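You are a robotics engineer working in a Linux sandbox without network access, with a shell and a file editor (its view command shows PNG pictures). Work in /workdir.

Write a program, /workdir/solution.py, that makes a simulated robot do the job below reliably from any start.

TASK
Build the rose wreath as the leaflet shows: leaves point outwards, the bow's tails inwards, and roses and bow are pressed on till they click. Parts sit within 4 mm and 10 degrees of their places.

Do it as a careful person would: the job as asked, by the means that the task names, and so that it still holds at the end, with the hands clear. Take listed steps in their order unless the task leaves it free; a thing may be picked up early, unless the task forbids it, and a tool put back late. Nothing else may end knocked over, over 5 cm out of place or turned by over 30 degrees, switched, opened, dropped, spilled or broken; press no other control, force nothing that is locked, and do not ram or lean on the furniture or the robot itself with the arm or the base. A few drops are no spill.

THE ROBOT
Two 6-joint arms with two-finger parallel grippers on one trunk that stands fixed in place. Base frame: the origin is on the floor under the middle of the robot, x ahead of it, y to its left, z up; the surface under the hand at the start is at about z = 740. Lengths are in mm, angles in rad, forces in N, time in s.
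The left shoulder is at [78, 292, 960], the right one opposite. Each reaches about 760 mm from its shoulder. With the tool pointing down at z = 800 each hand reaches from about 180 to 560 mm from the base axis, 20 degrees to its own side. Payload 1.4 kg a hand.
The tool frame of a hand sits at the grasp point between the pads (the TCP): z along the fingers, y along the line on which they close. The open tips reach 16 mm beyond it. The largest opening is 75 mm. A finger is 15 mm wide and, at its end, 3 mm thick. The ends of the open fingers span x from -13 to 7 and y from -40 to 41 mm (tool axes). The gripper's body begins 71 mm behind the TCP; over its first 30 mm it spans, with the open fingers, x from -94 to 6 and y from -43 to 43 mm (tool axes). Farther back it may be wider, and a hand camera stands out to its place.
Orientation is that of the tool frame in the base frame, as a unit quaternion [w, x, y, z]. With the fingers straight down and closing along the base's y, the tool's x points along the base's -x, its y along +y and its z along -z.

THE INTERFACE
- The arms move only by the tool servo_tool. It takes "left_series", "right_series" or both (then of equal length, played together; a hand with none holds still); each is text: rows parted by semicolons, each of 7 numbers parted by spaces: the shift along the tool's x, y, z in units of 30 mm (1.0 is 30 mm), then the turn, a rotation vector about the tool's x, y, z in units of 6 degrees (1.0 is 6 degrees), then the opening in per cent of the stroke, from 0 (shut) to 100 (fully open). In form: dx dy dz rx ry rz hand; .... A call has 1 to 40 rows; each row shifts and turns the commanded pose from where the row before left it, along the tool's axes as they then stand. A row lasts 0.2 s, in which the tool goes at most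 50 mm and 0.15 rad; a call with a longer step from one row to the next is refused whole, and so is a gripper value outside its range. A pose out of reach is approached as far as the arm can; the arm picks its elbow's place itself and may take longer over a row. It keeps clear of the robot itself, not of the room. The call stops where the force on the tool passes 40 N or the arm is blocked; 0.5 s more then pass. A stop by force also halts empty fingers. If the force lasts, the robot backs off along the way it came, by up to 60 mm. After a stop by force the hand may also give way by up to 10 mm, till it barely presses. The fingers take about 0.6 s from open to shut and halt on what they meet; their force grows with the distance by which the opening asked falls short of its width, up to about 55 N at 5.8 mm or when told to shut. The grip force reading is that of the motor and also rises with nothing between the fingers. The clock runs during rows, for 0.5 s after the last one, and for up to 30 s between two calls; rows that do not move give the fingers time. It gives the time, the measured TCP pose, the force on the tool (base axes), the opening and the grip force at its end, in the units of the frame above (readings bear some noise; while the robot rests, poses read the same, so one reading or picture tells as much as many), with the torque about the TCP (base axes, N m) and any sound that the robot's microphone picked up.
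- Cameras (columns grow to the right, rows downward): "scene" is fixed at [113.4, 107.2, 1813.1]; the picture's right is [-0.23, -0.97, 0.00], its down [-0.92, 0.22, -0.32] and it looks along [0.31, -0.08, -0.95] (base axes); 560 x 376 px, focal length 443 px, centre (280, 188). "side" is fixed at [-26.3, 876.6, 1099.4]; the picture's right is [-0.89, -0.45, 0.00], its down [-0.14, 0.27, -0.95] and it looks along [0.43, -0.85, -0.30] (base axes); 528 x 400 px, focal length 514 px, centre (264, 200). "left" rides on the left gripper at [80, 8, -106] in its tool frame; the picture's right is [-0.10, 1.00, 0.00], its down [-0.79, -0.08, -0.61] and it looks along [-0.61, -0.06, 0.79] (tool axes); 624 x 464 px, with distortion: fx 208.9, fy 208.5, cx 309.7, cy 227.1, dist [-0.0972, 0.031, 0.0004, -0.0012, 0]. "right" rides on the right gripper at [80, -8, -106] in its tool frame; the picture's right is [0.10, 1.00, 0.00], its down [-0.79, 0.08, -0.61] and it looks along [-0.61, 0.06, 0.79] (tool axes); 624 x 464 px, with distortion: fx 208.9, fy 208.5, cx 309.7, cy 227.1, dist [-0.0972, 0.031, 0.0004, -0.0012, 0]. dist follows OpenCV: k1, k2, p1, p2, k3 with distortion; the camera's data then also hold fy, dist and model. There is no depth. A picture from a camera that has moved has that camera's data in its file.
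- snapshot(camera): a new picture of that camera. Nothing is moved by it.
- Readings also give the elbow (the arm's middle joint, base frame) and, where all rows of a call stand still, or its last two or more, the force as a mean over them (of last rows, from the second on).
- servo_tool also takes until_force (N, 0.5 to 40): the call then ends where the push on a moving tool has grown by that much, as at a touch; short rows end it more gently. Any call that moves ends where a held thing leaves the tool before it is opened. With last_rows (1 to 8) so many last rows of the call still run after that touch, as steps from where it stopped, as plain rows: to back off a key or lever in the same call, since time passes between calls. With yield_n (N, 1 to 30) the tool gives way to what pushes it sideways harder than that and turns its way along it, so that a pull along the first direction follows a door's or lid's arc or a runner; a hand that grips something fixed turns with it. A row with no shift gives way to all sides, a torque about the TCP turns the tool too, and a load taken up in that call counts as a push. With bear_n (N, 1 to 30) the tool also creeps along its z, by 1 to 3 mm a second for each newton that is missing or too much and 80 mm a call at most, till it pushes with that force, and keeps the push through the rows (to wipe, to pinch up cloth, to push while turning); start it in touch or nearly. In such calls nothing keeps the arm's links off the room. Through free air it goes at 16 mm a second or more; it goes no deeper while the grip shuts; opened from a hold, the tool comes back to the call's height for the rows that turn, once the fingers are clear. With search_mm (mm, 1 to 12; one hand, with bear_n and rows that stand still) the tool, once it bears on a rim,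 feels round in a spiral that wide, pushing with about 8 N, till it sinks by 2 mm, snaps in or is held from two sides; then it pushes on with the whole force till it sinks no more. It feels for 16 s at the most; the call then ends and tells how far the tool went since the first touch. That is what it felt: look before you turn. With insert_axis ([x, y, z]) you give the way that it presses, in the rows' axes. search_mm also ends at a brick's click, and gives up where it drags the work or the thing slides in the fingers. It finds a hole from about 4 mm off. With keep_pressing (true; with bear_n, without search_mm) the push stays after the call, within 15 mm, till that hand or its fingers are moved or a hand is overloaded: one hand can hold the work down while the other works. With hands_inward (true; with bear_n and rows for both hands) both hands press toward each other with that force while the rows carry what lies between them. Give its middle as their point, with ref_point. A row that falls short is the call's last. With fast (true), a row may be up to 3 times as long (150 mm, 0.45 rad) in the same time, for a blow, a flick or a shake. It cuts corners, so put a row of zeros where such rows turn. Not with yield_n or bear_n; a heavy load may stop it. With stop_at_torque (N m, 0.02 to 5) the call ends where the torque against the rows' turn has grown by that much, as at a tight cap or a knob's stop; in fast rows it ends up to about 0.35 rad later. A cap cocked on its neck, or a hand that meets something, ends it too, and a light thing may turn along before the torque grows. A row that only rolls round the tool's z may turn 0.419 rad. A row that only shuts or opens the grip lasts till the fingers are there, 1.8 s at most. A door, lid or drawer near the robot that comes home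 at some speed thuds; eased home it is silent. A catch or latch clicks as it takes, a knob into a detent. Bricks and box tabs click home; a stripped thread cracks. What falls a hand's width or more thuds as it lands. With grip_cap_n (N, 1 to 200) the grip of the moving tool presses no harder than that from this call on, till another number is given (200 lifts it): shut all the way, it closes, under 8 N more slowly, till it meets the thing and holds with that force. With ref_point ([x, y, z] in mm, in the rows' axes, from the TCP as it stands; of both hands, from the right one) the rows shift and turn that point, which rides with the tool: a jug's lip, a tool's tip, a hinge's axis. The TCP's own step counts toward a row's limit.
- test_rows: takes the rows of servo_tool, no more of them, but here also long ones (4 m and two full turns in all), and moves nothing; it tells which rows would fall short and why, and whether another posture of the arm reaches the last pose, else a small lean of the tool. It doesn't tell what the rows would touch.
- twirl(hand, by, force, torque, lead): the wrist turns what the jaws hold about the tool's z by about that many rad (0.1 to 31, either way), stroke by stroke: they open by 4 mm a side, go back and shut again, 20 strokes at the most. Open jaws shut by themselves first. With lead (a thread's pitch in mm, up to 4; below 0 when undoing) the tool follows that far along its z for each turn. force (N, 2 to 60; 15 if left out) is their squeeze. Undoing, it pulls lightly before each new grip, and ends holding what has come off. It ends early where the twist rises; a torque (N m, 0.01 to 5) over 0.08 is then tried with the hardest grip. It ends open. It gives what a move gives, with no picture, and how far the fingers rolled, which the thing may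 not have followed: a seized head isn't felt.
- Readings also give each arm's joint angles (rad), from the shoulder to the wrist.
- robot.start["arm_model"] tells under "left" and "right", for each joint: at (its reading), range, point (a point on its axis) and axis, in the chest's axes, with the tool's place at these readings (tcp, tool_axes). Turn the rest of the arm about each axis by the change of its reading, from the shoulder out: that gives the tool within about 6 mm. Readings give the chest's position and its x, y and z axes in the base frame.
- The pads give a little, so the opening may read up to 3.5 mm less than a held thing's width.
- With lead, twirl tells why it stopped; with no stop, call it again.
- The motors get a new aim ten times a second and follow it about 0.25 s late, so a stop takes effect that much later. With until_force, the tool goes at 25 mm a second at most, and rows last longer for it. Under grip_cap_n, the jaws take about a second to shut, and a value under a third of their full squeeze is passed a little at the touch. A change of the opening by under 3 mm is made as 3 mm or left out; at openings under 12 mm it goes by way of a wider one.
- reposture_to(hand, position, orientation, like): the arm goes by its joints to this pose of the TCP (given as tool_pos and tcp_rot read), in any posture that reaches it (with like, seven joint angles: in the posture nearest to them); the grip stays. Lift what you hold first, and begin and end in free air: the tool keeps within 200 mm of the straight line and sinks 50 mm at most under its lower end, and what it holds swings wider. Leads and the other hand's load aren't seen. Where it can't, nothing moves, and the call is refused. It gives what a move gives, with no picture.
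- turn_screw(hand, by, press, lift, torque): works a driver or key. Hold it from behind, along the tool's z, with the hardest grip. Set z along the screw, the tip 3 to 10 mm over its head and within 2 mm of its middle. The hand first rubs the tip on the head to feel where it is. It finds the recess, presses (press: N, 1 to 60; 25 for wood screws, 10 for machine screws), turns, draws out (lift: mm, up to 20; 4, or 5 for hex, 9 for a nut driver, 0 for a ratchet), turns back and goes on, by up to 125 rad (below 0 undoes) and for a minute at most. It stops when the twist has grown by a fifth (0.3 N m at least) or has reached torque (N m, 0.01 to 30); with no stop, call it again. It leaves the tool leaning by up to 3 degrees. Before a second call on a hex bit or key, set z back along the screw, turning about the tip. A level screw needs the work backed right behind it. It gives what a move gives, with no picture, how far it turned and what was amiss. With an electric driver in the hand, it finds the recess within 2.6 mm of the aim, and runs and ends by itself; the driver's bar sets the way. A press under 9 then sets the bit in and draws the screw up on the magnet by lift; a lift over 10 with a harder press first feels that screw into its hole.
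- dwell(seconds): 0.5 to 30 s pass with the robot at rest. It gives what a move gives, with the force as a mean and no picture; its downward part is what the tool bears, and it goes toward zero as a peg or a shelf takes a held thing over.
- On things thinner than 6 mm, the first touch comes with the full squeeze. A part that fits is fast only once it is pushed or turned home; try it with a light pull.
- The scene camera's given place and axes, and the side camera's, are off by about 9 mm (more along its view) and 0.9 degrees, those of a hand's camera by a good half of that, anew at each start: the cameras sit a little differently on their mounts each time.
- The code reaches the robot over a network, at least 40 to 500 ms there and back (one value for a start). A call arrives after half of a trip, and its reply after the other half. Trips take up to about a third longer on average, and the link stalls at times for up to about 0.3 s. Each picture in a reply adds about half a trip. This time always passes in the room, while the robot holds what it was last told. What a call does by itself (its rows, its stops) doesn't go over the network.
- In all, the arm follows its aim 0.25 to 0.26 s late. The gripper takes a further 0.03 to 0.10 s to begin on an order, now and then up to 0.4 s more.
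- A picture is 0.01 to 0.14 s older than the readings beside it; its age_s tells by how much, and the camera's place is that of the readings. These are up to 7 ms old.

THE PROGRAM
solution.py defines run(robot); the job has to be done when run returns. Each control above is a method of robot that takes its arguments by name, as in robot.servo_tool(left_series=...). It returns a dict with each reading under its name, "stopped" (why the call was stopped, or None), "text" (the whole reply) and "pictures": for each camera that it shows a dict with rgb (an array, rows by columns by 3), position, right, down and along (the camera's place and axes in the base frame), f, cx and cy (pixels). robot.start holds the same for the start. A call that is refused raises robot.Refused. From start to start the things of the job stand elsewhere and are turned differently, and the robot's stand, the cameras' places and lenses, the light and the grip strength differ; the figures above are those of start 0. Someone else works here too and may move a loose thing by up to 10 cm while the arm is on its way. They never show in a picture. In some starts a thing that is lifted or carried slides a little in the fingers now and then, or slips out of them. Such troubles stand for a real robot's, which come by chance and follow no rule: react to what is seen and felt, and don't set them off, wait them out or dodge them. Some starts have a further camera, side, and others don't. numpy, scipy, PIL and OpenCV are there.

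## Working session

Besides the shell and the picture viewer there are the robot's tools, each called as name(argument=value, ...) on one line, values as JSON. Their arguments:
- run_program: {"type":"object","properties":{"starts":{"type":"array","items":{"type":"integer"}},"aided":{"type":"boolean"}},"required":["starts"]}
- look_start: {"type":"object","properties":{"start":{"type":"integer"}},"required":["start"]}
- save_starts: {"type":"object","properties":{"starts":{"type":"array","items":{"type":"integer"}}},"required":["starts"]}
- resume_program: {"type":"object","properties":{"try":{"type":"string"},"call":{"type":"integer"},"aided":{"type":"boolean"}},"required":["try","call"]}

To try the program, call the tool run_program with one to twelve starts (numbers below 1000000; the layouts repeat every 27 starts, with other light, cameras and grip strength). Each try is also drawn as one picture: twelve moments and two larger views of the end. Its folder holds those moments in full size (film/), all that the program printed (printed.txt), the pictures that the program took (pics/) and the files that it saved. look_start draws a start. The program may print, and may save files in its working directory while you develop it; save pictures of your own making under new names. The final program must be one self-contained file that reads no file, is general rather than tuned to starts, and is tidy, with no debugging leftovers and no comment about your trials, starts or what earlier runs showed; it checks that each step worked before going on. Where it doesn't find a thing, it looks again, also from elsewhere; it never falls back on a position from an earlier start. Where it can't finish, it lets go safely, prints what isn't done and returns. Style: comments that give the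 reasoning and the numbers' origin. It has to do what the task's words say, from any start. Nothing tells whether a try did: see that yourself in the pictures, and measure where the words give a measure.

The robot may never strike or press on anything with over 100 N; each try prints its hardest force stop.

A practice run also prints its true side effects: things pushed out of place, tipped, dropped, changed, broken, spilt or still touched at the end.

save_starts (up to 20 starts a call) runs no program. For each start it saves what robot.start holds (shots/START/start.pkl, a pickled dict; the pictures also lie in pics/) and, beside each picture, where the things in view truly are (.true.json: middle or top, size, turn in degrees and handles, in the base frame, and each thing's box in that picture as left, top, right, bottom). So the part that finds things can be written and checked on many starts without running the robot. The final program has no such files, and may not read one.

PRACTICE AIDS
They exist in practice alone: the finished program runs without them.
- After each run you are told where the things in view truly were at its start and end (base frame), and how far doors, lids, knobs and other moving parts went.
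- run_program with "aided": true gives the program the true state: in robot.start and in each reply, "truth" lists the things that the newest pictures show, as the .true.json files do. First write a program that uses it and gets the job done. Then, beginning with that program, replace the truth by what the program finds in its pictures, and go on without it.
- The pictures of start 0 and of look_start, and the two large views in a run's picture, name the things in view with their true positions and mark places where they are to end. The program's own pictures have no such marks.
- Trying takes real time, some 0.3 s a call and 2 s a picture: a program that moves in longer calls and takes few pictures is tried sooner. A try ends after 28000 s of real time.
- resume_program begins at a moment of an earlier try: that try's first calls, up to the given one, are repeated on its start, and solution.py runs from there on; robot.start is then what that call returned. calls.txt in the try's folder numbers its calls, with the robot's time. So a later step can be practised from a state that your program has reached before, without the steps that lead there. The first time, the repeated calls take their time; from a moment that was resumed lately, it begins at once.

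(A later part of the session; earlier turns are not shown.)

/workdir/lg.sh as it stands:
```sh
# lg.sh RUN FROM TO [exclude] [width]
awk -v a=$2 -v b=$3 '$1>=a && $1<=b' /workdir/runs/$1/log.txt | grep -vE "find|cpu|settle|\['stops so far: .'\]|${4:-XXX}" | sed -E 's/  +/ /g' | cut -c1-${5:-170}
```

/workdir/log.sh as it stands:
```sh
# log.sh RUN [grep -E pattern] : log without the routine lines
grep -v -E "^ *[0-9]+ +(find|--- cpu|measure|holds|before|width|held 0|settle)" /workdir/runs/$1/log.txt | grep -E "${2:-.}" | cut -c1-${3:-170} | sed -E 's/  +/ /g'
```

run_program(starts=[147,139,148,141,127,129,132,137,145,150,142,143], aided=true)

```text
start 147: the program ran to its end; ended at 1977 s after 1072 calls; force stops 0; side effects: none; picture: runs/063_start147/film.png
truly, at the start (base frame, mm): looped wreath arc middle [617.0, -67.0, 751.0], turned 125.0 degrees; plain wreath arc middle [600.0, 117.0, 751.0], turned -175.0 degrees; plain wreath arc middle [546.0, 271.0, 765.0], turned -102.0 degrees; plain wreath arc middle [480.0, 285.0, 765.0], turned -102.0 degrees; leaf sprig middle [482.0, -10.0, 742.0], turned -19.0 degrees; leaf sprig middle [577.0, -310.0, 759.0], turned 0.0 degrees; leaf sprig middle [610.0, -471.0, 742.0], turned 176.0 degrees; leaf sprig middle [429.0, -102.0, 742.0], turned -17.0 degrees; leaf sprig middle [388.0, -516.0, 742.0], turned -118.0 degrees; wreath rose middle [468.0, -482.0, 756.0], turned -101.0 degrees; wreath rose middle [367.0, -258.0, 756.0], turned 119.0 degrees; wreath rose middle [502.0, -310.0, 770.0], turned -90.0 degrees; wreath rose middle [545.0, -460.0, 756.0], turned 172.0 degrees; wreath rose middle [730.0, -249.0, 756.0], turned -156.0 degrees; wreath rose middle [691.0, -396.0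, 756.0], turned 93.0 degrees; satin bow middle [437.0, 146.0, 754.0], turned -50.0 degrees
truly, at the end (base frame, mm): looped wreath arc middle [384.0, -17.0, 751.0], turned 45.0 degrees; plain wreath arc middle [493.0, -129.0, 751.0], turned -135.0 degrees; plain wreath arc middle [494.0, -30.0, 751.0], turned -45.0 degrees; plain wreath arc middle [394.0, -127.0, 751.0], turned 136.0 degrees; leaf sprig middle [367.0, -157.0, 759.0], turned -134.0 degrees; leaf sprig middle [522.0, -156.0, 759.0], turned -45.0 degrees; leaf sprig middle [339.0, -47.0, 759.0], turned 163.0 degrees; leaf sprig middle [521.0, -1.0, 759.0], turned 45.0 degrees; leaf sprig middle [412.0, 26.0, 759.0], turned 107.0 degrees; wreath rose middle [369.0, -109.0, 770.0], turned -41.0 degrees; wreath rose middle [519.0, -48.0, 770.0], turned 126.0 degrees; wreath rose middle [475.0, -153.0, 770.0], turned -163.0 degrees; wreath rose middle [414.0, -153.0, 770.0], turned -142.0 degrees; wreath rose middle [474.0, -4.0, 770.0], turned -85.0 degrees; wreath rose middle [519.0, -109.0, 770.0], turned 168.0 degrees; satin bow middle [400.0, -35.0, 769.0], turned 45.0 degrees
Setback: the looped arc was not gripped well
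The wreath is built.
GOOD 1.2 mm 1 deg

start 139: the program ran to its end; ended at 3464 s after 1905 calls; force stops 2, the hardest at 40 N; side effects: none; picture: runs/063_start139/film.png
truly, at the start (base frame, mm): looped wreath arc middle [667.0, 16.0, 751.0], turned -39.0 degrees; plain wreath arc middle [656.0, 368.0, 763.0], turned -77.0 degrees; plain wreath arc middle [559.0, 295.0, 765.0], turned -82.0 degrees; plain wreath arc middle [492.0, 286.0, 765.0], turned -82.0 degrees; leaf sprig middle [488.0, 48.0, 742.0], turned -40.0 degrees; leaf sprig middle [577.0, -310.0, 759.0], turned 0.0 degrees; leaf sprig middle [738.0, -127.0, 742.0], turned -41.0 degrees; leaf sprig middle [520.0, -491.0, 742.0], turned 99.0 degrees; leaf sprig middle [601.0, -123.0, 742.0], turned 117.0 degrees; wreath rose middle [723.0, -438.0, 756.0], turned -149.0 degrees; wreath rose middle [379.0, -382.0, 756.0], turned 110.0 degrees; wreath rose middle [502.0, -310.0, 770.0], turned -90.0 degrees; wreath rose middle [497.0, -221.0, 770.0], turned -116.0 degrees; wreath rose middle [486.0, -111.0, 756.0], turned -132.0 degrees; wreath rose middle [359.0, -187.0, 756.0], turned 6.0 degrees; satin bow middle [529.0, 152.0, 759.0], turned -61.0 degrees
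truly, at the end (base frame, mm): looped wreath arc middle [523.0, 10.0, 751.0], turned -87.0 degrees; plain wreath arc middle [435.0, 75.0, 751.0], turned 4.0 degrees; plain wreath arc middle [440.0, -64.0, 751.0], turned -176.0 degrees; plain wreath arc middle [368.0, 2.0, 751.0], turned 93.0 degrees; leaf sprig middle [530.0, 63.0, 759.0], turned 31.0 degrees; leaf sprig middle [536.0, -40.0, 759.0], turned -24.0 degrees; leaf sprig middle [329.0, -1.0, 759.0], turned -177.0 degrees; leaf sprig middle [444.0, -103.0, 759.0], turned -86.0 degrees; leaf sprig middle [431.0, 114.0, 759.0], turned 94.0 degrees; wreath rose middle [464.0, 81.0, 770.0], turned 44.0 degrees; wreath rose middle [411.0, -70.0, 770.0], turned 87.0 degrees; wreath rose middle [362.0, 32.0, 770.0], turned 25.0 degrees; wreath rose middle [402.0, 77.0, 770.0], turned -161.0 degrees; wreath rose middle [366.0, -31.0, 770.0], turned -130.0 degrees; wreath rose middle [473.0, -66.0, 770.0], turned -93.0 degrees; satin bow middle [498.0, 10.0, 769.0], turned -87.0 degrees
Setback: stopped in row 1 (right hand): the force on the tool passed its limit at 40 N (the readings are from after the stop); the commanded pose is now the measured one
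Setback: the right arm is held up
Setback: stopped in row 1 (right hand): the force on the tool passed its limit at 40 N (the readings are from after the stop); the commanded pose is now the measured one
Setback: the wreath has been moved
Setback: the leaf may have been moved
Setback: the orange rose was not gripped well
The wreath is built.
GOOD 2.8 mm 1 deg

start 148: the program ran to its end; ended at 2803 s after 1534 calls; force stops 0; side effects: none; picture: runs/063_start148/film.png
truly, at the start (base frame, mm): looped wreath arc middle [686.0, -23.0, 751.0], turned -119.0 degrees; plain wreath arc middle [670.0, 271.0, 760.0], turned -99.0 degrees; plain wreath arc middle [556.0, 251.0, 765.0], turned -85.0 degrees; plain wreath arc middle [488.0, 245.0, 765.0], turned -85.0 degrees; leaf sprig middle [395.0, -339.0, 749.0], turned -8.0 degrees; leaf sprig middle [577.0, -260.0, 759.0], turned 0.0 degrees; leaf sprig middle [631.0, -452.0, 742.0], turned 11.0 degrees; leaf sprig middle [492.0, -41.0, 742.0], turned 109.0 degrees; leaf sprig middle [573.0, -71.0, 742.0], turned -91.0 degrees; wreath rose middle [441.0, -404.0, 756.0], turned -63.0 degrees; wreath rose middle [642.0, -233.0, 770.0], turned -8.0 degrees; wreath rose middle [496.0, -216.0, 770.0], turned 52.0 degrees; wreath rose middle [513.0, -444.0, 756.0], turned -166.0 degrees; wreath rose middle [380.0, -10.0, 756.0], turned -44.0 degrees; wreath rose middle [535.0, -357.0, 770.0], turned 105.0 degrees; satin bow middle [536.0, 94.0, 754.0], turned 73.0 degrees
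truly, at the end (base frame, mm): looped wreath arc middle [522.0, -21.0, 751.0], turned -89.0 degrees; plain wreath arc middle [366.0, -20.0, 751.0], turned 90.0 degrees; plain wreath arc middle [437.0, 49.0, 751.0], turned 1.0 degrees; plain wreath arc middle [436.0, -90.0, 751.0], turned -179.0 degrees; leaf sprig middle [531.0, 33.0, 759.0], turned 29.0 degrees; leaf sprig middle [435.0, 89.0, 759.0], turned 91.0 degrees; leaf sprig middle [533.0, -70.0, 759.0], turned -27.0 degrees; leaf sprig middle [438.0, -129.0, 759.0], turned -89.0 degrees; leaf sprig middle [327.0, -22.0, 759.0], turned -180.0 degrees; wreath rose middle [406.0, -94.0, 770.0], turned 158.0 degrees; wreath rose middle [467.0, 54.0, 770.0], turned -51.0 degrees; wreath rose middle [362.0, 10.0, 770.0], turned 89.0 degrees; wreath rose middle [468.0, -93.0, 770.0], turned 167.0 degrees; wreath rose middle [404.0, 53.0, 770.0], turned 171.0 degrees; wreath rose middle [363.0, -53.0, 770.0], turned -28.0 degrees; satin bow middle [497.0, -19.0, 769.0], turned -90.0 degrees
Setback: no grasp for the plain arc
Setback: no grasp for the plain arc
Setback: no grasp for the plain arc
Setback: no grasp for the plain arc
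Setback: no grasp for the plain arc
Setback: the leaf was not gripped well
Setback: no place for the leaf
The wreath is built.
GOOD 1.7 mm 1 deg

start 141: the program ran to its end; ended at 2955 s after 1457 calls; force stops 0; side effects: none; picture: runs/063_start141/film.png
truly, at the start (base frame, mm): looped wreath arc middle [634.0, 131.0, 751.0], turned -122.0 degrees; plain wreath arc middle [374.0, 241.0, 751.0], turned -6.0 degrees; plain wreath arc middle [512.0, 431.0, 765.0], turned -106.0 degrees; plain wreath arc middle [446.0, 450.0, 765.0], turned -106.0 degrees; leaf sprig middle [492.0, -19.0, 742.0], turned 13.0 degrees; leaf sprig middle [527.0, -160.0, 759.0], turned 0.0 degrees; leaf sprig middle [347.0, -5.0, 742.0], turned 40.0 degrees; leaf sprig middle [672.0, -19.0, 742.0], turned 39.0 degrees; leaf sprig middle [408.0, -364.0, 742.0], turned -106.0 degrees; wreath rose middle [329.0, 111.0, 756.0], turned -63.0 degrees; wreath rose middle [455.0, -230.0, 770.0], turned -26.0 degrees; wreath rose middle [452.0, -160.0, 770.0], turned -90.0 degrees; wreath rose middle [317.0, -149.0, 756.0], turned -137.0 degrees; wreath rose middle [521.0, -243.0, 770.0], turned 177.0 degrees; wreath rose middle [482.0, 44.0, 756.0], turned 27.0 degrees; satin bow middle [345.0, 529.0, 756.0], turned 70.0 degrees
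truly, at the end (base frame, mm): looped wreath arc middle [306.0, 87.0, 751.0], turned 111.0 degrees; plain wreath arc middle [453.0, 140.0, 751.0], turned -70.0 degrees; plain wreath arc middle [364.0, 183.0, 751.0], turned 21.0 degrees; plain wreath arc middle [410.0, 51.0, 751.0], turned -159.0 degrees; leaf sprig middle [349.0, 219.0, 759.0], turned 111.0 degrees; leaf sprig middle [489.0, 155.0, 759.0], turned 20.0 degrees; leaf sprig middle [315.0, 33.0, 759.0], turned -132.0 degrees; leaf sprig middle [278.0, 130.0, 759.0], turned 173.0 degrees; leaf sprig middle [425.0, 14.0, 759.0], turned -69.0 degrees; wreath rose middle [390.0, 197.0, 770.0], turned 94.0 degrees; wreath rose middle [383.0, 36.0, 770.0], turned -178.0 degrees; wreath rose middle [467.0, 114.0, 770.0], turned -161.0 degrees; wreath rose middle [332.0, 175.0, 770.0], turned -99.0 degrees; wreath rose middle [442.0, 59.0, 770.0], turned -67.0 degrees; wreath rose middle [445.0, 172.0, 770.0], turned 124.0 degrees; satin bow middle [329.0, 94.0, 769.0], turned 112.0 degrees
Setback: the leaf may have been moved
Setback: the leaf may have been moved
Setback: the leaf was not gripped well
Setback: no grasp for the leaf
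The wreath is built.
GOOD 1.6 mm 1 deg

start 127: the program ran to its end; ended at 2586 s after 1182 calls; force stops 0; side effects: none; picture: runs/063_start127/film.png
truly, at the start (base frame, mm): looped wreath arc middle [586.0, -6.0, 751.0], turned -99.0 degrees; plain wreath arc middle [584.0, 383.0, 762.0], turned 87.0 degrees; plain wreath arc middle [476.0, 337.0, 765.0], turned -88.0 degrees; plain wreath arc middle [408.0, 335.0, 765.0], turned -88.0 degrees; leaf sprig middle [537.0, 135.0, 742.0], turned 4.0 degrees; leaf sprig middle [477.0, -260.0, 759.0], turned 0.0 degrees; leaf sprig middle [412.0, -462.0, 742.0], turned -172.0 degrees; leaf sprig middle [649.0, -361.0, 742.0], turned -91.0 degrees; leaf sprig middle [545.0, -436.0, 742.0], turned 137.0 degrees; wreath rose middle [628.0, -162.0, 756.0], turned -115.0 degrees; wreath rose middle [276.0, -309.0, 756.0], turned -153.0 degrees; wreath rose middle [402.0, -260.0, 770.0], turned -90.0 degrees; wreath rose middle [375.0, 46.0, 756.0], turned -178.0 degrees; wreath rose middle [393.0, -112.0, 756.0], turned 45.0 degrees; wreath rose middle [323.0, -76.0, 756.0], turned -174.0 degrees; satin bow middle [294.0, 408.0, 757.0], turned 67.0 degrees
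truly, at the end (base frame, mm): looped wreath arc middle [430.0, -8.0, 751.0], turned -89.0 degrees; plain wreath arc middle [344.0, 61.0, 751.0], turned 2.0 degrees; plain wreath arc middle [345.0, -79.0, 751.0], turned -178.0 degrees; plain wreath arc middle [275.0, -10.0, 751.0], turned 91.0 degrees; leaf sprig middle [342.0, 100.0, 759.0], turned 92.0 degrees; leaf sprig middle [442.0, -57.0, 759.0], turned -27.0 degrees; leaf sprig middle [235.0, -12.0, 759.0], turned -179.0 degrees; leaf sprig middle [439.0, 45.0, 759.0], turned 29.0 degrees; leaf sprig middle [347.0, -118.0, 759.0], turned -88.0 degrees; wreath rose middle [374.0, 66.0, 770.0], turned -157.0 degrees; wreath rose middle [270.0, 20.0, 770.0], turned -110.0 degrees; wreath rose middle [315.0, -84.0, 770.0], turned 107.0 degrees; wreath rose middle [311.0, 64.0, 770.0], turned -87.0 degrees; wreath rose middle [377.0, -82.0, 770.0], turned -176.0 degrees; wreath rose middle [271.0, -43.0, 770.0], turned 178.0 degrees; satin bow middle [406.0, -7.0, 769.0], turned -88.0 degrees
The wreath is built.
GOOD 2.4 mm 1 deg

start 129: the program ran to its end; ended at 2033 s after 1125 calls; force stops 0; side effects: none; picture: runs/063_start129/film.png
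truly, at the start (base frame, mm): looped wreath arc middle [588.0, 219.0, 751.0], turned 136.0 degrees; plain wreath arc middle [633.0, 443.0, 760.0], turned 46.0 degrees; plain wreath arc middle [495.0, 485.0, 765.0], turned -81.0 degrees; plain wreath arc middle [428.0, 474.0, 765.0], turned -81.0 degrees; leaf sprig middle [386.0, 68.0, 742.0], turned -34.0 degrees; leaf sprig middle [527.0, -110.0, 759.0], turned 0.0 degrees; leaf sprig middle [549.0, -246.0, 750.0], turned 29.0 degrees; leaf sprig middle [570.0, 80.0, 742.0], turned -131.0 degrees; leaf sprig middle [499.0, -307.0, 742.0], turned 136.0 degrees; wreath rose middle [621.0, -290.0, 756.0], turned 99.0 degrees; wreath rose middle [359.0, -293.0, 756.0], turned -26.0 degrees; wreath rose middle [452.0, -110.0, 770.0], turned -90.0 degrees; wreath rose middle [462.0, 88.0, 756.0], turned -89.0 degrees; wreath rose middle [655.0, 71.0, 756.0], turned -115.0 degrees; wreath rose middle [302.0, -138.0, 756.0], turned 125.0 degrees; satin bow middle [398.0, 323.0, 754.0], turned 56.0 degrees
truly, at the end (base frame, mm): looped wreath arc middle [476.0, 136.0, 751.0], turned -82.0 degrees; plain wreath arc middle [383.0, 195.0, 751.0], turned 8.0 degrees; plain wreath arc middle [399.0, 56.0, 751.0], turned -172.0 degrees; plain wreath arc middle [322.0, 118.0, 751.0], turned 98.0 degrees; leaf sprig middle [479.0, 190.0, 759.0], turned 36.0 degrees; leaf sprig middle [493.0, 88.0, 759.0], turned -20.0 degrees; leaf sprig middle [376.0, 234.0, 759.0], turned 98.0 degrees; leaf sprig middle [283.0, 111.0, 759.0], turned -172.0 degrees; leaf sprig middle [405.0, 17.0, 759.0], turned -82.0 degrees; wreath rose middle [412.0, 203.0, 770.0], turned -17.0 degrees; wreath rose middle [370.0, 48.0, 770.0],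 turned 56.0 degrees; wreath rose middle [314.0, 147.0, 770.0], turned 14.0 degrees; wreath rose middle [432.0, 56.0, 770.0], turned -2.0 degrees; wreath rose middle [350.0, 195.0, 770.0], turned -43.0 degrees; wreath rose middle [322.0, 85.0, 770.0], turned 148.0 degrees; satin bow middle [452.0, 134.0, 769.0], turned -82.0 degrees
The wreath is built.
GOOD 1.8 mm 0 deg

start 132: the program ran to its end; ended at 6029 s after 2410 calls; force stops 0; side effects: none; picture: runs/063_start132/film.png
truly, at the start (base frame, mm): looped wreath arc middle [556.0, 111.0, 751.0], turned -110.0 degrees; plain wreath arc middle [365.0, 225.0, 751.0], turned 23.0 degrees; plain wreath arc middle [489.0, 468.0, 765.0], turned -83.0 degrees; plain wreath arc middle [421.0, 460.0, 765.0], turned -83.0 degrees; leaf sprig middle [307.0, 136.0, 742.0], turned 10.0 degrees; leaf sprig middle [477.0, -110.0, 759.0], turned 0.0 degrees; leaf sprig middle [355.0, -320.0, 742.0], turned 168.0 degrees; leaf sprig middle [403.0, -246.0, 751.0], turned 39.0 degrees; leaf sprig middle [532.0, -153.0, 759.0], turned 0.0 degrees; wreath rose middle [449.0, 76.0, 756.0], turned 29.0 degrees; wreath rose middle [609.0, -205.0, 756.0], turned 45.0 degrees; wreath rose middle [402.0, -110.0, 770.0], turned -90.0 degrees; wreath rose middle [282.0, -97.0, 758.0], turned 154.0 degrees; wreath rose middle [504.0, 240.0, 756.0], turned 38.0 degrees; wreath rose middle [484.0, -296.0, 756.0], turned 47.0 degrees; satin bow middle [317.0, 509.0, 767.0], turned 52.0 degrees
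truly, at the end (base frame, mm): looped wreath arc middle [366.0, 189.0, 753.0], turned -76.0 degrees; plain wreath arc middle [213.0, 156.0, 748.0], turned 104.0 degrees; plain wreath arc middle [266.0, 239.0, 751.0], turned 14.0 degrees; plain wreath arc middle [297.0, 103.0, 751.0], turned -166.0 degrees; leaf sprig middle [343.0, -75.0, 744.0], turned 154.0 degrees; leaf sprig middle [352.0, -64.0, 742.0], turned -148.0 degrees; leaf sprig middle [174.0, 144.0, 751.0], turned -166.0 degrees; leaf sprig middle [350.0, -182.0, 750.0], turned 179.0 degrees; leaf sprig middle [388.0, 142.0, 756.0], turned -14.0 degrees; wreath rose middle [330.0, -113.0, 756.0], turned 106.0 degrees; wreath rose middle [609.0, -205.0, 756.0], turned 45.0 degrees; wreath rose middle [259.0, 89.0, 791.0], turned 153.0 degrees; wreath rose middle [272.0, -111.0, 756.0], turned 178.0 degrees; wreath rose middle [504.0, 240.0, 756.0], turned 38.0 degrees; wreath rose middle [484.0, -296.0, 756.0], turned 47.0 degrees; satin bow middle [317.0, 509.0, 767.0], turned 52.0 degrees
Setback: the looped arc is not where it was
Setback: no looped arc is found
Setback: the looped arc is not where it was
Setback: the looped arc was not gripped well
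Setback: a place is out of the left arm's reach
Setback: the leaf was not gripped well
Setback: a place is out of the left arm's reach
Setback: the wreath is not seen
Setback: the wreath is not seen
Setback: the wreath is not seen
Setback: the wreath is not seen
Setback: the wreath is not seen
Setback: the wreath is not seen
Setback: the wreath is not seen
Setback: no grasp for the leaf
Setback: the orange rose is not where it was
Setback: the orange rose may have been moved
Setback: the right arm is held up
Setback: no free way for the left arm
Setback: the leaf is not where it was
Setback: the leaf is not where it was
Setback: no grasp for the leaf
Setback: no grasp for the leaf
Setback: the wreath is not seen
Setback: the wreath is not seen
Setback: no grasp for the leaf
Setback: the leaf is not where it was
Setback: no grasp for the leaf
Setback: the leaf is not where it was
Setback: the leaf is not where it was
Setback: the leaf is not where it was
Setback: the leaf is not where it was
Setback: the leaf is not where it was
Setback: the leaf is not where it was
Setback: no leaf is found
Setback: the leaf is not where it was
Setback: the leaf is not where it was
Setback: the leaf is not where it was
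cut off
Not done: the five leaves, the orange roses, the white roses, the bow.
BAD arc2 3.8/0 z-3, leaf0 3.1/0 z-3, leaf0 103.9/56 z-3, leaf1 156.0/90 z-8, leaf2 8.2/0 z-8 (13)

start 137: the program ran to its end; ended at 1981 s after 1107 calls; force stops 0; side effects: none; picture: runs/063_start137/film.png
truly, at the start (base frame, mm): looped wreath arc middle [635.0, 62.0, 751.0], turned -83.0 degrees; plain wreath arc middle [619.0, 278.0, 761.0], turned 165.0 degrees; plain wreath arc middle [511.0, 369.0, 765.0], turned -107.0 degrees; plain wreath arc middle [446.0, 389.0, 765.0], turned -107.0 degrees; leaf sprig middle [531.0, -84.0, 750.0], turned -19.0 degrees; leaf sprig middle [527.0, -210.0, 759.0], turned 0.0 degrees; leaf sprig middle [627.0, -289.0, 749.0], turned 174.0 degrees; leaf sprig middle [419.0, 24.0, 742.0], turned 21.0 degrees; leaf sprig middle [370.0, -422.0, 742.0], turned -47.0 degrees; wreath rose middle [345.0, 38.0, 756.0], turned 169.0 degrees; wreath rose middle [487.0, -389.0, 756.0], turned -154.0 degrees; wreath rose middle [417.0, -232.0, 770.0], turned 45.0 degrees; wreath rose middle [438.0, -57.0, 756.0], turned 116.0 degrees; wreath rose middle [594.0, -141.0, 770.0], turned -160.0 degrees; wreath rose middle [587.0, -360.0, 756.0], turned 18.0 degrees; satin bow middle [325.0, 399.0, 756.0], turned -9.0 degrees
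truly, at the end (base frame, mm): looped wreath arc middle [467.0, 31.0, 751.0], turned -96.0 degrees; plain wreath arc middle [313.0, 49.0, 751.0], turned 84.0 degrees; plain wreath arc middle [390.0, 110.0, 751.0], turned -6.0 degrees; plain wreath arc middle [373.0, -28.0, 751.0], turned 174.0 degrees; leaf sprig middle [482.0, 83.0, 759.0], turned 22.0 degrees; leaf sprig middle [392.0, 150.0, 759.0], turned 84.0 degrees; leaf sprig middle [370.0, -67.0, 759.0], turned -96.0 degrees; leaf sprig middle [273.0, 52.0, 759.0], turned 174.0 degrees; leaf sprig middle [472.0, -19.0, 759.0], turned -34.0 degrees; wreath rose middle [420.0, 111.0, 770.0], turned 40.0 degrees; wreath rose middle [312.0, 80.0, 770.0], turned 38.0 degrees; wreath rose middle [343.0, -29.0, 770.0], turned -84.0 degrees; wreath rose middle [358.0, 117.0, 770.0], turned 47.0 degrees; wreath rose middle [305.0, 17.0, 770.0], turned 129.0 degrees; wreath rose middle [405.0, -35.0, 770.0], turned 76.0 degrees; satin bow middle [442.0, 35.0, 769.0], turned -96.0 degrees
The wreath is built.
GOOD 1.7 mm 0 deg

start 145: the program ran to its end; ended at 2296 s after 1244 calls; force stops 0; side effects: none; picture: runs/063_start145/film.png
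truly, at the start (base frame, mm): looped wreath arc middle [533.0, 77.0, 751.0], turned -139.0 degrees; plain wreath arc middle [465.0, 343.0, 765.0], turned -87.0 degrees; plain wreath arc middle [397.0, 339.0, 765.0], turned -87.0 degrees; plain wreath arc middle [330.0, 336.0, 765.0], turned -87.0 degrees; leaf sprig middle [354.0, -381.0, 742.0], turned 138.0 degrees; leaf sprig middle [427.0, -210.0, 759.0], turned 0.0 degrees; leaf sprig middle [218.0, -169.0, 750.0], turned -8.0 degrees; leaf sprig middle [578.0, -122.0, 742.0], turned -54.0 degrees; leaf sprig middle [227.0, -258.0, 750.0], turned 64.0 degrees; wreath rose middle [273.0, -25.0, 756.0], turned 63.0 degrees; wreath rose middle [204.0, -85.0, 756.0], turned -3.0 degrees; wreath rose middle [329.0, -216.0, 770.0], turned 93.0 degrees; wreath rose middle [572.0, -275.0, 756.0], turned 48.0 degrees; wreath rose middle [381.0, -71.0, 756.0], turned 129.0 degrees; wreath rose middle [483.0, -63.0, 756.0], turned 45.0 degrees; satin bow middle [535.0, 220.0, 754.0], turned 140.0 degrees
truly, at the end (base frame, mm): looped wreath arc middle [428.0, 45.0, 751.0], turned -87.0 degrees; plain wreath arc middle [340.0, 112.0, 751.0], turned 2.0 degrees; plain wreath arc middle [343.0, -27.0, 751.0], turned -178.0 degrees; plain wreath arc middle [272.0, 42.0, 751.0], turned 92.0 degrees; leaf sprig middle [345.0, -67.0, 759.0], turned -88.0 degrees; leaf sprig middle [337.0, 152.0, 759.0], turned 92.0 degrees; leaf sprig middle [233.0, 38.0, 759.0], turned -178.0 degrees; leaf sprig middle [436.0, 97.0, 759.0], turned 31.0 degrees; leaf sprig middle [440.0, -5.0, 759.0], turned -25.0 degrees; wreath rose middle [313.0, -32.0, 770.0], turned 37.0 degrees; wreath rose middle [370.0, 117.0, 770.0], turned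 -86.0 degrees; wreath rose middle [267.0, 71.0, 770.0], turned 61.0 degrees; wreath rose middle [375.0, -31.0, 770.0], turned 34.0 degrees; wreath rose middle [307.0, 115.0, 770.0], turned -44.0 degrees; wreath rose middle [269.0, 9.0, 770.0], turned 39.0 degrees; satin bow middle [403.0, 45.0, 769.0], turned -88.0 degrees
Setback: the leaf may have been moved
The wreath is built.
GOOD 2.6 mm 1 deg

start 150: the program ran to its end; ended at 1813 s after 889 calls; force stops 0; side effects: none; picture: runs/063_start150/film.png
truly, at the start (base frame, mm): looped wreath arc middle [500.0, 90.0, 751.0], turned 66.0 degrees; plain wreath arc middle [313.0, 167.0, 751.0], turned -75.0 degrees; plain wreath arc middle [384.0, 347.0, 765.0], turned -95.0 degrees; plain wreath arc middle [317.0, 354.0, 765.0], turned -95.0 degrees; leaf sprig middle [576.0, -296.0, 742.0], turned -89.0 degrees; leaf sprig middle [427.0, -160.0, 759.0], turned 0.0 degrees; leaf sprig middle [396.0, 53.0, 742.0], turned 7.0 degrees; leaf sprig middle [209.0, -139.0, 742.0], turned -178.0 degrees; leaf sprig middle [562.0, -35.0, 742.0], turned 49.0 degrees; wreath rose middle [414.0, -78.0, 770.0], turned -69.0 degrees; wreath rose middle [360.0, -343.0, 756.0], turned -178.0 degrees; wreath rose middle [383.0, -217.0, 770.0], turned 82.0 degrees; wreath rose middle [257.0, -310.0, 756.0], turned 13.0 degrees; wreath rose middle [282.0, 44.0, 756.0], turned 90.0 degrees; wreath rose middle [298.0, -225.0, 770.0], turned 171.0 degrees; satin bow middle [468.0, 212.0, 762.0], turned 82.0 degrees
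truly, at the end (base frame, mm): looped wreath arc middle [423.0, 89.0, 751.0], turned -90.0 degrees; plain wreath arc middle [337.0, 159.0, 751.0], turned 1.0 degrees; plain wreath arc middle [267.0, 90.0, 751.0], turned 91.0 degrees; plain wreath arc middle [336.0, 20.0, 751.0], turned -179.0 degrees; leaf sprig middle [434.0, 39.0, 759.0], turned -28.0 degrees; leaf sprig middle [433.0, 142.0, 759.0], turned 28.0 degrees; leaf sprig middle [338.0, -19.0, 759.0], turned -89.0 degrees; leaf sprig middle [335.0, 198.0, 759.0], turned 91.0 degrees; wreath rose middle [414.0, -78.0, 770.0], turned -69.0 degrees; wreath rose middle [360.0, -343.0, 756.0], turned -178.0 degrees; wreath rose middle [383.0, -217.0, 770.0], turned 82.0 degrees; wreath rose middle [257.0, -310.0, 756.0], turned 13.0 degrees; wreath rose middle [525.0, 211.0, 756.0], turned 30.0 degrees; wreath rose middle [298.0, -225.0, 770.0], turned 171.0 degrees; satin bow middle [324.0, -137.0, 768.0], turned 29.0 degrees; satin petal box middle [260.0, -555.0, 755.0], turned -91.0 degrees
Setback: the leaf may have been moved
Setback: the leaf is not where it was
Setback: no leaf is found
Setback: the leaf is not where it was
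Setback: no leaf is found
Setback: the leaf is not where it was
Setback: no leaf is found
Setback: the leaf is not where it was
Setback: no leaf is found
Setback: the leaf is not where it was
Setback: no leaf is found
Setback: the leaf is not where it was
Setback: no leaf is found
Not done: the five leaves, the orange roses, the white roses, the bow.
counts [1, 3, 4, 6, 1]

start 142: the program ran to its end; ended at 2850 s after 1661 calls; force stops 0; side effects: none; picture: runs/063_start142/film.png
truly, at the start (base frame, mm): looped wreath arc middle [593.0, 39.0, 751.0], turned -86.0 degrees; plain wreath arc middle [649.0, 253.0, 762.0], turned 59.0 degrees; plain wreath arc middle [536.0, 359.0, 765.0], turned -91.0 degrees; plain wreath arc middle [468.0, 360.0, 765.0], turned -91.0 degrees; leaf sprig middle [366.0, -46.0, 742.0], turned 6.0 degrees; leaf sprig middle [529.0, -218.0, 759.0], turned 2.0 degrees; leaf sprig middle [311.0, -328.0, 742.0], turned -80.0 degrees; leaf sprig middle [631.0, -109.0, 742.0], turned -38.0 degrees; leaf sprig middle [626.0, -188.0, 742.0], turned -63.0 degrees; wreath rose middle [496.0, 2.0, 756.0], turned -16.0 degrees; wreath rose middle [592.0, -346.0, 760.0], turned -8.0 degrees; wreath rose middle [454.0, -221.0, 770.0], turned -88.0 degrees; wreath rose middle [321.0, -188.0, 756.0], turned -122.0 degrees; wreath rose middle [435.0, -390.0, 756.0], turned -102.0 degrees; wreath rose middle [418.0, 45.0, 756.0], turned -109.0 degrees; satin bow middle [323.0, 121.0, 754.0], turned 1.0 degrees
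truly, at the end (base frame, mm): looped wreath arc middle [480.0, 51.0, 751.0], turned -86.0 degrees; plain wreath arc middle [324.0, 41.0, 751.0], turned 94.0 degrees; plain wreath arc middle [390.0, 115.0, 751.0], turned 5.0 degrees; plain wreath arc middle [397.0, -24.0, 751.0], turned -176.0 degrees; leaf sprig middle [402.0, -63.0, 759.0], turned -86.0 degrees; leaf sprig middle [385.0, 154.0, 759.0], turned 95.0 degrees; leaf sprig middle [494.0, 2.0, 759.0], turned -24.0 degrees; leaf sprig middle [487.0, 104.0, 759.0], turned 32.0 degrees; leaf sprig middle [285.0, 37.0, 759.0], turned -176.0 degrees; wreath rose middle [420.0, 122.0, 770.0], turned 140.0 degrees; wreath rose middle [368.0, -30.0, 770.0], turned 26.0 degrees; wreath rose middle [318.0, 71.0, 770.0], turned 168.0 degrees; wreath rose middle [357.0, 117.0, 770.0], turned -122.0 degrees; wreath rose middle [323.0, 8.0, 770.0], turned -49.0 degrees; wreath rose middle [430.0, -26.0, 770.0], turned -70.0 degrees; satin bow middle [456.0, 50.0, 769.0], turned -86.0 degrees
Setback: stopped in row 6 (left hand): the held thing left the tool; the commanded pose is now the measured one
Setback: the leaf was not gripped well
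Setback: the leaf may have been moved
Setback: the orange rose does not click on
The wreath is built.
GOOD 1.7 mm 1 deg

start 143: the program ran to its end; ended at 2692 s after 1332 calls; force stops 0; side effects: none; picture: runs/063_start143/film.png
truly, at the start (base frame, mm): looped wreath arc middle [470.0, -4.0, 751.0], turned 177.0 degrees; plain wreath arc middle [541.0, 208.0, 760.0], turned 134.0 degrees; plain wreath arc middle [414.0, 211.0, 765.0], turned -86.0 degrees; plain wreath arc middle [326.0, 222.0, 765.0], turned 93.0 degrees; leaf sprig middle [262.0, 2.0, 742.0], turned -77.0 degrees; leaf sprig middle [445.0, -307.0, 759.0], turned -2.0 degrees; leaf sprig middle [227.0, -278.0, 742.0], turned 87.0 degrees; leaf sprig middle [468.0, -549.0, 742.0], turned -49.0 degrees; leaf sprig middle [281.0, -480.0, 742.0], turned -71.0 degrees; wreath rose middle [277.0, -164.0, 756.0], turned -37.0 degrees; wreath rose middle [398.0, -114.0, 756.0], turned 100.0 degrees; wreath rose middle [374.0, -271.0, 770.0], turned -29.0 degrees; wreath rose middle [319.0, -93.0, 756.0], turned -11.0 degrees; wreath rose middle [545.0, -209.0, 760.0], turned -92.0 degrees; wreath rose middle [597.0, -396.0, 756.0], turned 62.0 degrees; satin bow middle [228.0, 188.0, 755.0], turned -20.0 degrees
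truly, at the end (base frame, mm): looped wreath arc middle [309.0, -88.0, 751.0], turned 133.0 degrees; plain wreath arc middle [325.0, 22.0, 751.0], turned 44.0 degrees; plain wreath arc middle [423.0, 17.0, 751.0], turned -46.0 degrees; plain wreath arc middle [419.0, -82.0, 751.0], turned -137.0 degrees; leaf sprig middle [447.0, -110.0, 759.0], turned -47.0 degrees; leaf sprig middle [336.0, -133.0, 759.0], turned -109.0 degrees; leaf sprig middle [267.0, -59.0, 759.0], turned -165.0 degrees; leaf sprig middle [451.0, 45.0, 759.0], turned 44.0 degrees; leaf sprig middle [297.0, 50.0, 759.0], turned 134.0 degrees; wreath rose middle [447.0, -1.0, 770.0], turned 6.0 degrees; wreath rose middle [344.0, 45.0, 770.0], turned 178.0 degrees; wreath rose middle [400.0, -105.0, 770.0], turned -98.0 degrees; wreath rose middle [404.0, 44.0, 770.0], turned -46.0 degrees; wreath rose middle [445.0, -62.0, 770.0], turned 157.0 degrees; wreath rose middle [299.0, 2.0, 770.0], turned -41.0 degrees; satin bow middle [327.0, -72.0, 769.0], turned 133.0 degrees
Setback: the leaf was not gripped well
Setback: the leaf was not gripped well
The wreath is built.
GOOD 2.2 mm 1 deg
```

```bash
cd /workdir; ./log.sh 063_start132 "FETCH|plan|push|SETBACK|BRING" 160 | head -70
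```

```text
 120 FETCH orange [447.4 82.9 755.2] tilt 1
 124 plan 3.8 left grip 0 cost 0.0 lean 6 room 0.25 at [447.9 81.9 755.5]
 136 BRING 3.8 seat None [576.1 266.5 764.6] lean 10 room 0.26
 153 FETCH plain [360.9 230.9 750.6] tilt 0
 157 plan 5.3 left grip 0 cost 0.2 lean 7 room 0.83 at [362.6 230.4 750.5]
 165 BRING 5.2 seat None [429.8 -36.2 777.2] lean 7 room 0.16
 179 FETCH leaf [303.8 139.6 741.7] tilt 34
 183 plan 5.1 left grip 0 cost 0.6 lean 3 room 0.74 at [305.9 139.7 738.7]
 191 BRING 4.5 seat None [461.5 310.6 763.5] lean 4 room 0.48
 198 FETCH looped [555. 119.7 750. ] tilt 1
 268 SETBACK the looped arc is not where it was
 340 SETBACK no looped arc is found
 340 FETCH looped [555. 119.7 750. ] tilt 1
 367 SETBACK the looped arc is not where it was
 367 FETCH looped [575.3 201.3 750.5] tilt 7
 373 plan 1.2 left grip 1 cost 0.8 lean 2 room 0.12 at [575.3 203.7 750.7]
 387 SETBACK the looped arc was not gripped well
 387 FETCH looped [574.9 203.4 750.9] tilt 2
 391 plan 1.7 left grip 3 cost 1.6 lean 15 room 0.28 at [574.3 202.5 749.1]
 405 BRING 0.1 seat (0, 0) [417.6 87.8 761.7] lean 15 room 0.45
 424 FETCH plain [480.8 477.5 765.1] tilt 1
 429 plan 0.3 left grip 0 cost 0.2 lean 0 room 0.34 at [481.1 477.2 765.4]
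 436 BRING 0.0 seat (1, 0) [348.5 209.3 760.6] lean 1 room 0.75
 477 SETBACK a place is out of the left arm's reach
 477 BRING 7.0 seat None [576.8 159.4 786.6] lean 31 room 0.16
 486 FETCH plain [590.6 156.3 774.5] tilt 18
 490 plan 1.3 left grip 2 cost 0.8 lean 8 room 0.10 at [594.1 159.5 751.2]
 500 BRING 0.0 seat (1, 0) [336.4 210.9 760.1] lean 8 room 0.71
 599 FETCH plain [412.8 468.1 765.6] tilt 1
 606 plan 0.3 left grip 0 cost 0.2 lean 0 room 0.54 at [414.2 468.1 765.2]
 614 BRING 0.0 seat (3, 0) [343.5 50.8 761. ] lean 1 room 0.56
 660 FETCH plain [434.6 -46.6 766.9] tilt 0
 665 plan 0.4 right grip 0 cost 0.2 lean 15 room 0.45 at [435.2 -46.9 764.6]
 679 BRING 0.9 seat (2, 0) [266.8 138.2 759.5] lean 15 room 0.37
 750 FETCH leaf [ 361.2 -315.4 741.8] tilt 33
 755 plan 1.8 right grip 0 cost 0.6 lean 25 room 0.51 at [ 360.1 -317. 741.5]
 767 BRING 1.0 seat (2, -1) [236.8 144. 783.5] lean 6 room 0.18
 796 FETCH leaf [ 534.6 -144.8 758. ] tilt 5
 801 plan 4.7 right grip 0 cost 0.1 lean 27 room 0.48 at [ 534.8 -144.6 758.2]
 814 BRING 1.6 seat (0, 1) [439.5 75.3 777.9] lean 30 room 0.09
 847 FETCH leaf [ 478.8 -102.7 758.2] tilt 4
 852 plan 3.6 left grip 0 cost 0.2 lean 27 room 0.01 at [ 479.1 -102.7 757.7]
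 878 SETBACK the leaf was not gripped well
 878 FETCH leaf [ 481.2 -101.1 759.4] tilt 3
 884 plan 2.3 left grip 0 cost 0.0 lean 28 room 0.16 at [476.7 -99. 761.4]
 913 SETBACK a place is out of the left arm's reach
 913 BRING 0.4 seat (3, -1) [336.1 22.4 778.4] lean 22 room 0.70
 919 SETBACK the wreath is not seen
 919 BRING 5.0 seat None [551.6 111.1 756.9] lean 12 room 0.23
 927 FETCH leaf [454.2 301. 740.1] tilt 34
 932 plan 0.7 left grip 0 cost 0.2 lean 10 room 0.44 at [453.2 301.7 739.9]
 941 BRING 0.4 seat (3, -1) [336.3 26.1 781.5] lean 22 room 0.71
 947 SETBACK the wreath is not seen
 947 BRING 0.4 seat (3, -1) [336.3 26.1 781.5] lean 22 room 0.71
 954 SETBACK the wreath is not seen
 954 BRING 4.2 seat None [545.6 172. 761.6] lean 12 room 0.32
 962 FETCH leaf [551.8 180.6 741. ] tilt 34
 967 plan 2.1 left grip 0 cost 0.2 lean 19 room 0.30 at [551.6 182.7 741.4]
 976 BRING 0.2 seat (3, 1) [336.3 24.8 782.5] lean 13 room 0.64
 982 SETBACK the wreath is not seen
 982 BRING 0.2 seat (3, 1) [336.3 24.8 782.5] lean 13 room 0.64
 989 SETBACK the wreath is not seen
 989 BRING 4.4 seat None [456. -52.6 775.7] lean 21 room 0.21
1001 FETCH leaf [551.9 95.7 745.8] tilt 34
1006 plan 2.2 left grip 0 cost 0.2 lean 33 room 0.29 at [553.2 92.1 741.9]
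1019 BRING 0.1 seat (1, 1) [355.3 244.5 781.5] lean 1 room 0.75
1025 SETBACK the wreath is not seen
1025 BRING 0.1 seat (1, 1) [355.3 244.5 781.5] lean 1 room 0.75
1033 SETBACK the wreath is not seen
1033 BRING 5.3 seat None [544.6 157.3 759.4] lean 35 room 0.29
```

```bash
cd /workdir && ./log.sh 063_start150 "FETCH leaf|push|SETBACK|stroke|before|plan" 160 | tail -42
```

```text
 486 FETCH leaf [ 210.7 -107.7 741. ] tilt 33
 491 push 5.0 instead of inf right [ 178.9 -100.3 743. ] [ 23.4 -26.1 0. ] [-0.4 0.1 -0.9]
 501 stroke [ 2.1 6.8 1.2 -3.1 2.1 6.7] [-0.4 -0.8 3. ]
 503 stroke [ -2.4 -0.8 4.6 -13.6 8.6 -2.4] [-5.2 -0.2 -0.2]
 505 stroke [ -8.2 1.5 0.8 -23.7 29.7 -10.7] [-8.3 2.1 2.7]
 507 FETCH leaf [ 211.8 -134.2 739.7] tilt 36
 512 plan 13.4 left grip 1 cost 6.1 lean 36 room 0.14 at [ 205.6 -146.4 740. ]
 517 SETBACK the leaf may have been moved
 517 FETCH leaf [ 205.6 -146.4 740. ] tilt 37
 526 push 5.4 instead of inf left [ 230.9 -136.5 742.8] [ 1.3 -25. 0. ] [-0.3 -0.3 -0.9]
 542 stroke [ 3.5 -3.1 9.1 -8.7 0. -2. ] [ 0.9 -0.2 2.8]
 544 stroke [ 3.8 -2.6 9.8 -9.6 -1. 1.5] [0.9 0.4 0.6]
 546 stroke [ 4. -9.4 24.6 -18.6 0.4 1.8] [ 1. -1.3 0.9]
 549 FETCH leaf [ 205.1 -155.3 740.3] tilt 37
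 561 push 6.2 instead of inf left [ 225.9 -138.9 742.8] [ 0.2 -25. 0. ] [-0.3 -0.2 -0.9]
 572 stroke [ 2.9 -1. 10.9 -6. 4.3 -0.5] [ 0.8 -1.2 3.9]
 574 stroke [ 1.5 2.9 8.6 -8. 1.6 -0.8] [-0.5 0.7 1.8]
 576 stroke [ 4.2 3.1 8.7 -18.2 4.6 0.5] [0.7 3.6 1.1]
 579 FETCH leaf [ 199. -156.5 738.1] tilt 42
 589 SETBACK the leaf is not where it was
 589 FETCH leaf [567.3 -30.3 741.6] tilt 33
 594 plan 8.2 right grip 1 cost 2.1 lean 42 room 0.50 at [565.3 -29.6 740.6]
 614 FETCH leaf [276.4 309.7 757.5] tilt 34
 620 plan 0.4 left grip 0 cost 0.1 lean 18 room 0.27 at [277.5 312.8 757. ]
 668 FETCH leaf [432.5 282.6 756.1] tilt 34
 673 plan 0.6 left grip 0 cost 0.1 lean 3 room 0.58 at [429.9 284.5 755.9]
 727 SETBACK no leaf is found
 727 FETCH leaf [ 199. -156.5 738.1] tilt 42
 739 SETBACK the leaf is not where it was
 758 SETBACK no leaf is found
 758 FETCH leaf [ 199. -156.5 738.1] tilt 42
 770 SETBACK the leaf is not where it was
 791 SETBACK no leaf is found
 791 FETCH leaf [ 199. -156.5 738.1] tilt 42
 803 SETBACK the leaf is not where it was
 823 SETBACK no leaf is found
 823 FETCH leaf [ 199. -156.5 738.1] tilt 42
 835 SETBACK the leaf is not where it was
 856 SETBACK no leaf is found
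 856 FETCH leaf [ 199. -156.5 738.1] tilt 42
 866 SETBACK the leaf is not where it was
 887 SETBACK no leaf is found
```

```bash
cd /workdir && ./lg.sh 063_start132 878 920 "---" 220 | cut -c1-220 | head -70; python3 seen.py 063_start132 300 885-919 5
```

```text
 878 SETBACK the leaf was not gripped well
 878 FETCH leaf [ 481.2 -101.1 759.4] tilt 3
 884 plan 2.3 left grip 0 cost 0.0 lean 28 room 0.16 at [476.7 -99. 761.4]
 890 before [1.7 3.6 1.1] [165.] [225.] 0.85
 913 width 36.8 37.2 [-3.2 0.3 -1.1] [ 2.5 -0. 1.4]
 913 SETBACK a place is out of the left arm's reach
 913 BRING 0.4 seat (3, -1) [336.1 22.4 778.4] lean 22 room 0.70
 917 witness 1.4 0.0 290.0 [ 0.1 -0.8 0.5] own [0.4 0.7 0.6]
 919 measure [-1.5 1.4 -1.6 2.5 1.8 1.5] [ 42. 116.] [128. 196.] ring 0.00 [ 0.2 -0.2 -0.6] [-0.3 0.1 -0.8] [ 0.1 0.1 -0.6] [-0.3 0.4 -0.6]
 919 measure [-1.5 1.4 -1.5 2.5 1.7 1.6] [ 42. 136.] [128. 221.] ring 0.00 [ 0.3 -0.2 -0.6] [-0.3 0. -0.8] [ 0.2 0. -0.6] [-0.2 0.3 -0.6]
 919 measure [-1.5 1.4 -1.5 2.5 1.7 1.6] [ 42. 136.] [128. 221.] ring 0.00 [ 0.3 -0.2 -0.6] [-0.3 0.1 -0.8] [ 0.2 -0. -0.6] [-0.2 0.3 -0.6]
 919 measure [-1.5 1.4 -1.5 2.5 1.7 1.6] [ 42. 136.] [128. 221.] ring 0.00 [ 0.3 -0.1 -0.6] [-0.3 0. -0.8] [ 0.2 0. -0.6] [-0.2 0.3 -0.6]
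 919 measure [-1.5 1.4 -1.5 2.5 1.7 1.6] [ 42. 136.] [128. 221.] ring 0.00 [ 0.3 -0.2 -0.6] [-0.3 0.1 -0.8] [ 0.2 -0. -0.6] [-0.1 0.3 -0.6]
 919 measure [-1.5 1.4 -1.5 2.7 1.7 1.5] [ 42. 134.] [128. 222.] ring 0.00 [ 0.3 -0.1 -0.6] [-0.3 -0. -0.8] [ 0.2 0. -0.6] [-0.2 0.2 -0.6]
 919 SETBACK the wreath is not seen
 919 BRING 5.0 seat None [551.6 111.1 756.9] lean 12 room 0.23
```

View /workdir/tmp/seen.png

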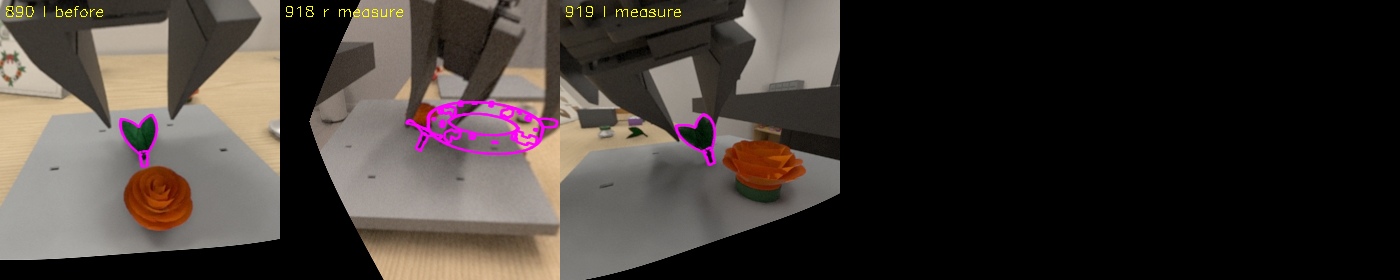

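```bash
cd /workdir && ./log.sh 063_start150 "FETCH|push|SETBACK|before|plan|BRING|width" 160 | awk '$1>330 && $1<520'; python3 seen.py 063_start150 260 470-590 6
```

```text
 363 FETCH leaf [ 582.8 -294.6 741.8] tilt 33
 368 plan 1.3 right grip 0 cost 0.2 lean 11 room 0.12 at [ 583.1 -291.6 741.6]
 382 BRING 0.4 seat (0, 1) [439.7 41. 778.4] lean 21 room 0.30
 416 FETCH leaf [ 431.7 -157.9 758.7] tilt 3
 421 plan 1.1 right grip 0 cost 0.0 lean 27 room 0.76 at [ 431.2 -156.4 758.8]
 432 BRING 1.1 seat (0, -1) [438.4 143.6 777.1] lean 28 room 0.12
 465 FETCH leaf [ 213.6 -138.3 740.8] tilt 35
 470 push 4.2 instead of inf right [ 236.1 -151.3 744.4] [-3.3 54.9 0. ] [-0.2 0.4 -0.9]
 486 FETCH leaf [ 210.7 -107.7 741. ] tilt 33
 491 push 5.0 instead of inf right [ 178.9 -100.3 743. ] [ 23.4 -26.1 0. ] [-0.4 0.1 -0.9]
 507 FETCH leaf [ 211.8 -134.2 739.7] tilt 36
 512 plan 13.4 left grip 1 cost 6.1 lean 36 room 0.14 at [ 205.6 -146.4 740. ]
 517 SETBACK the leaf may have been moved
 517 FETCH leaf [ 205.6 -146.4 740. ] tilt 37
```

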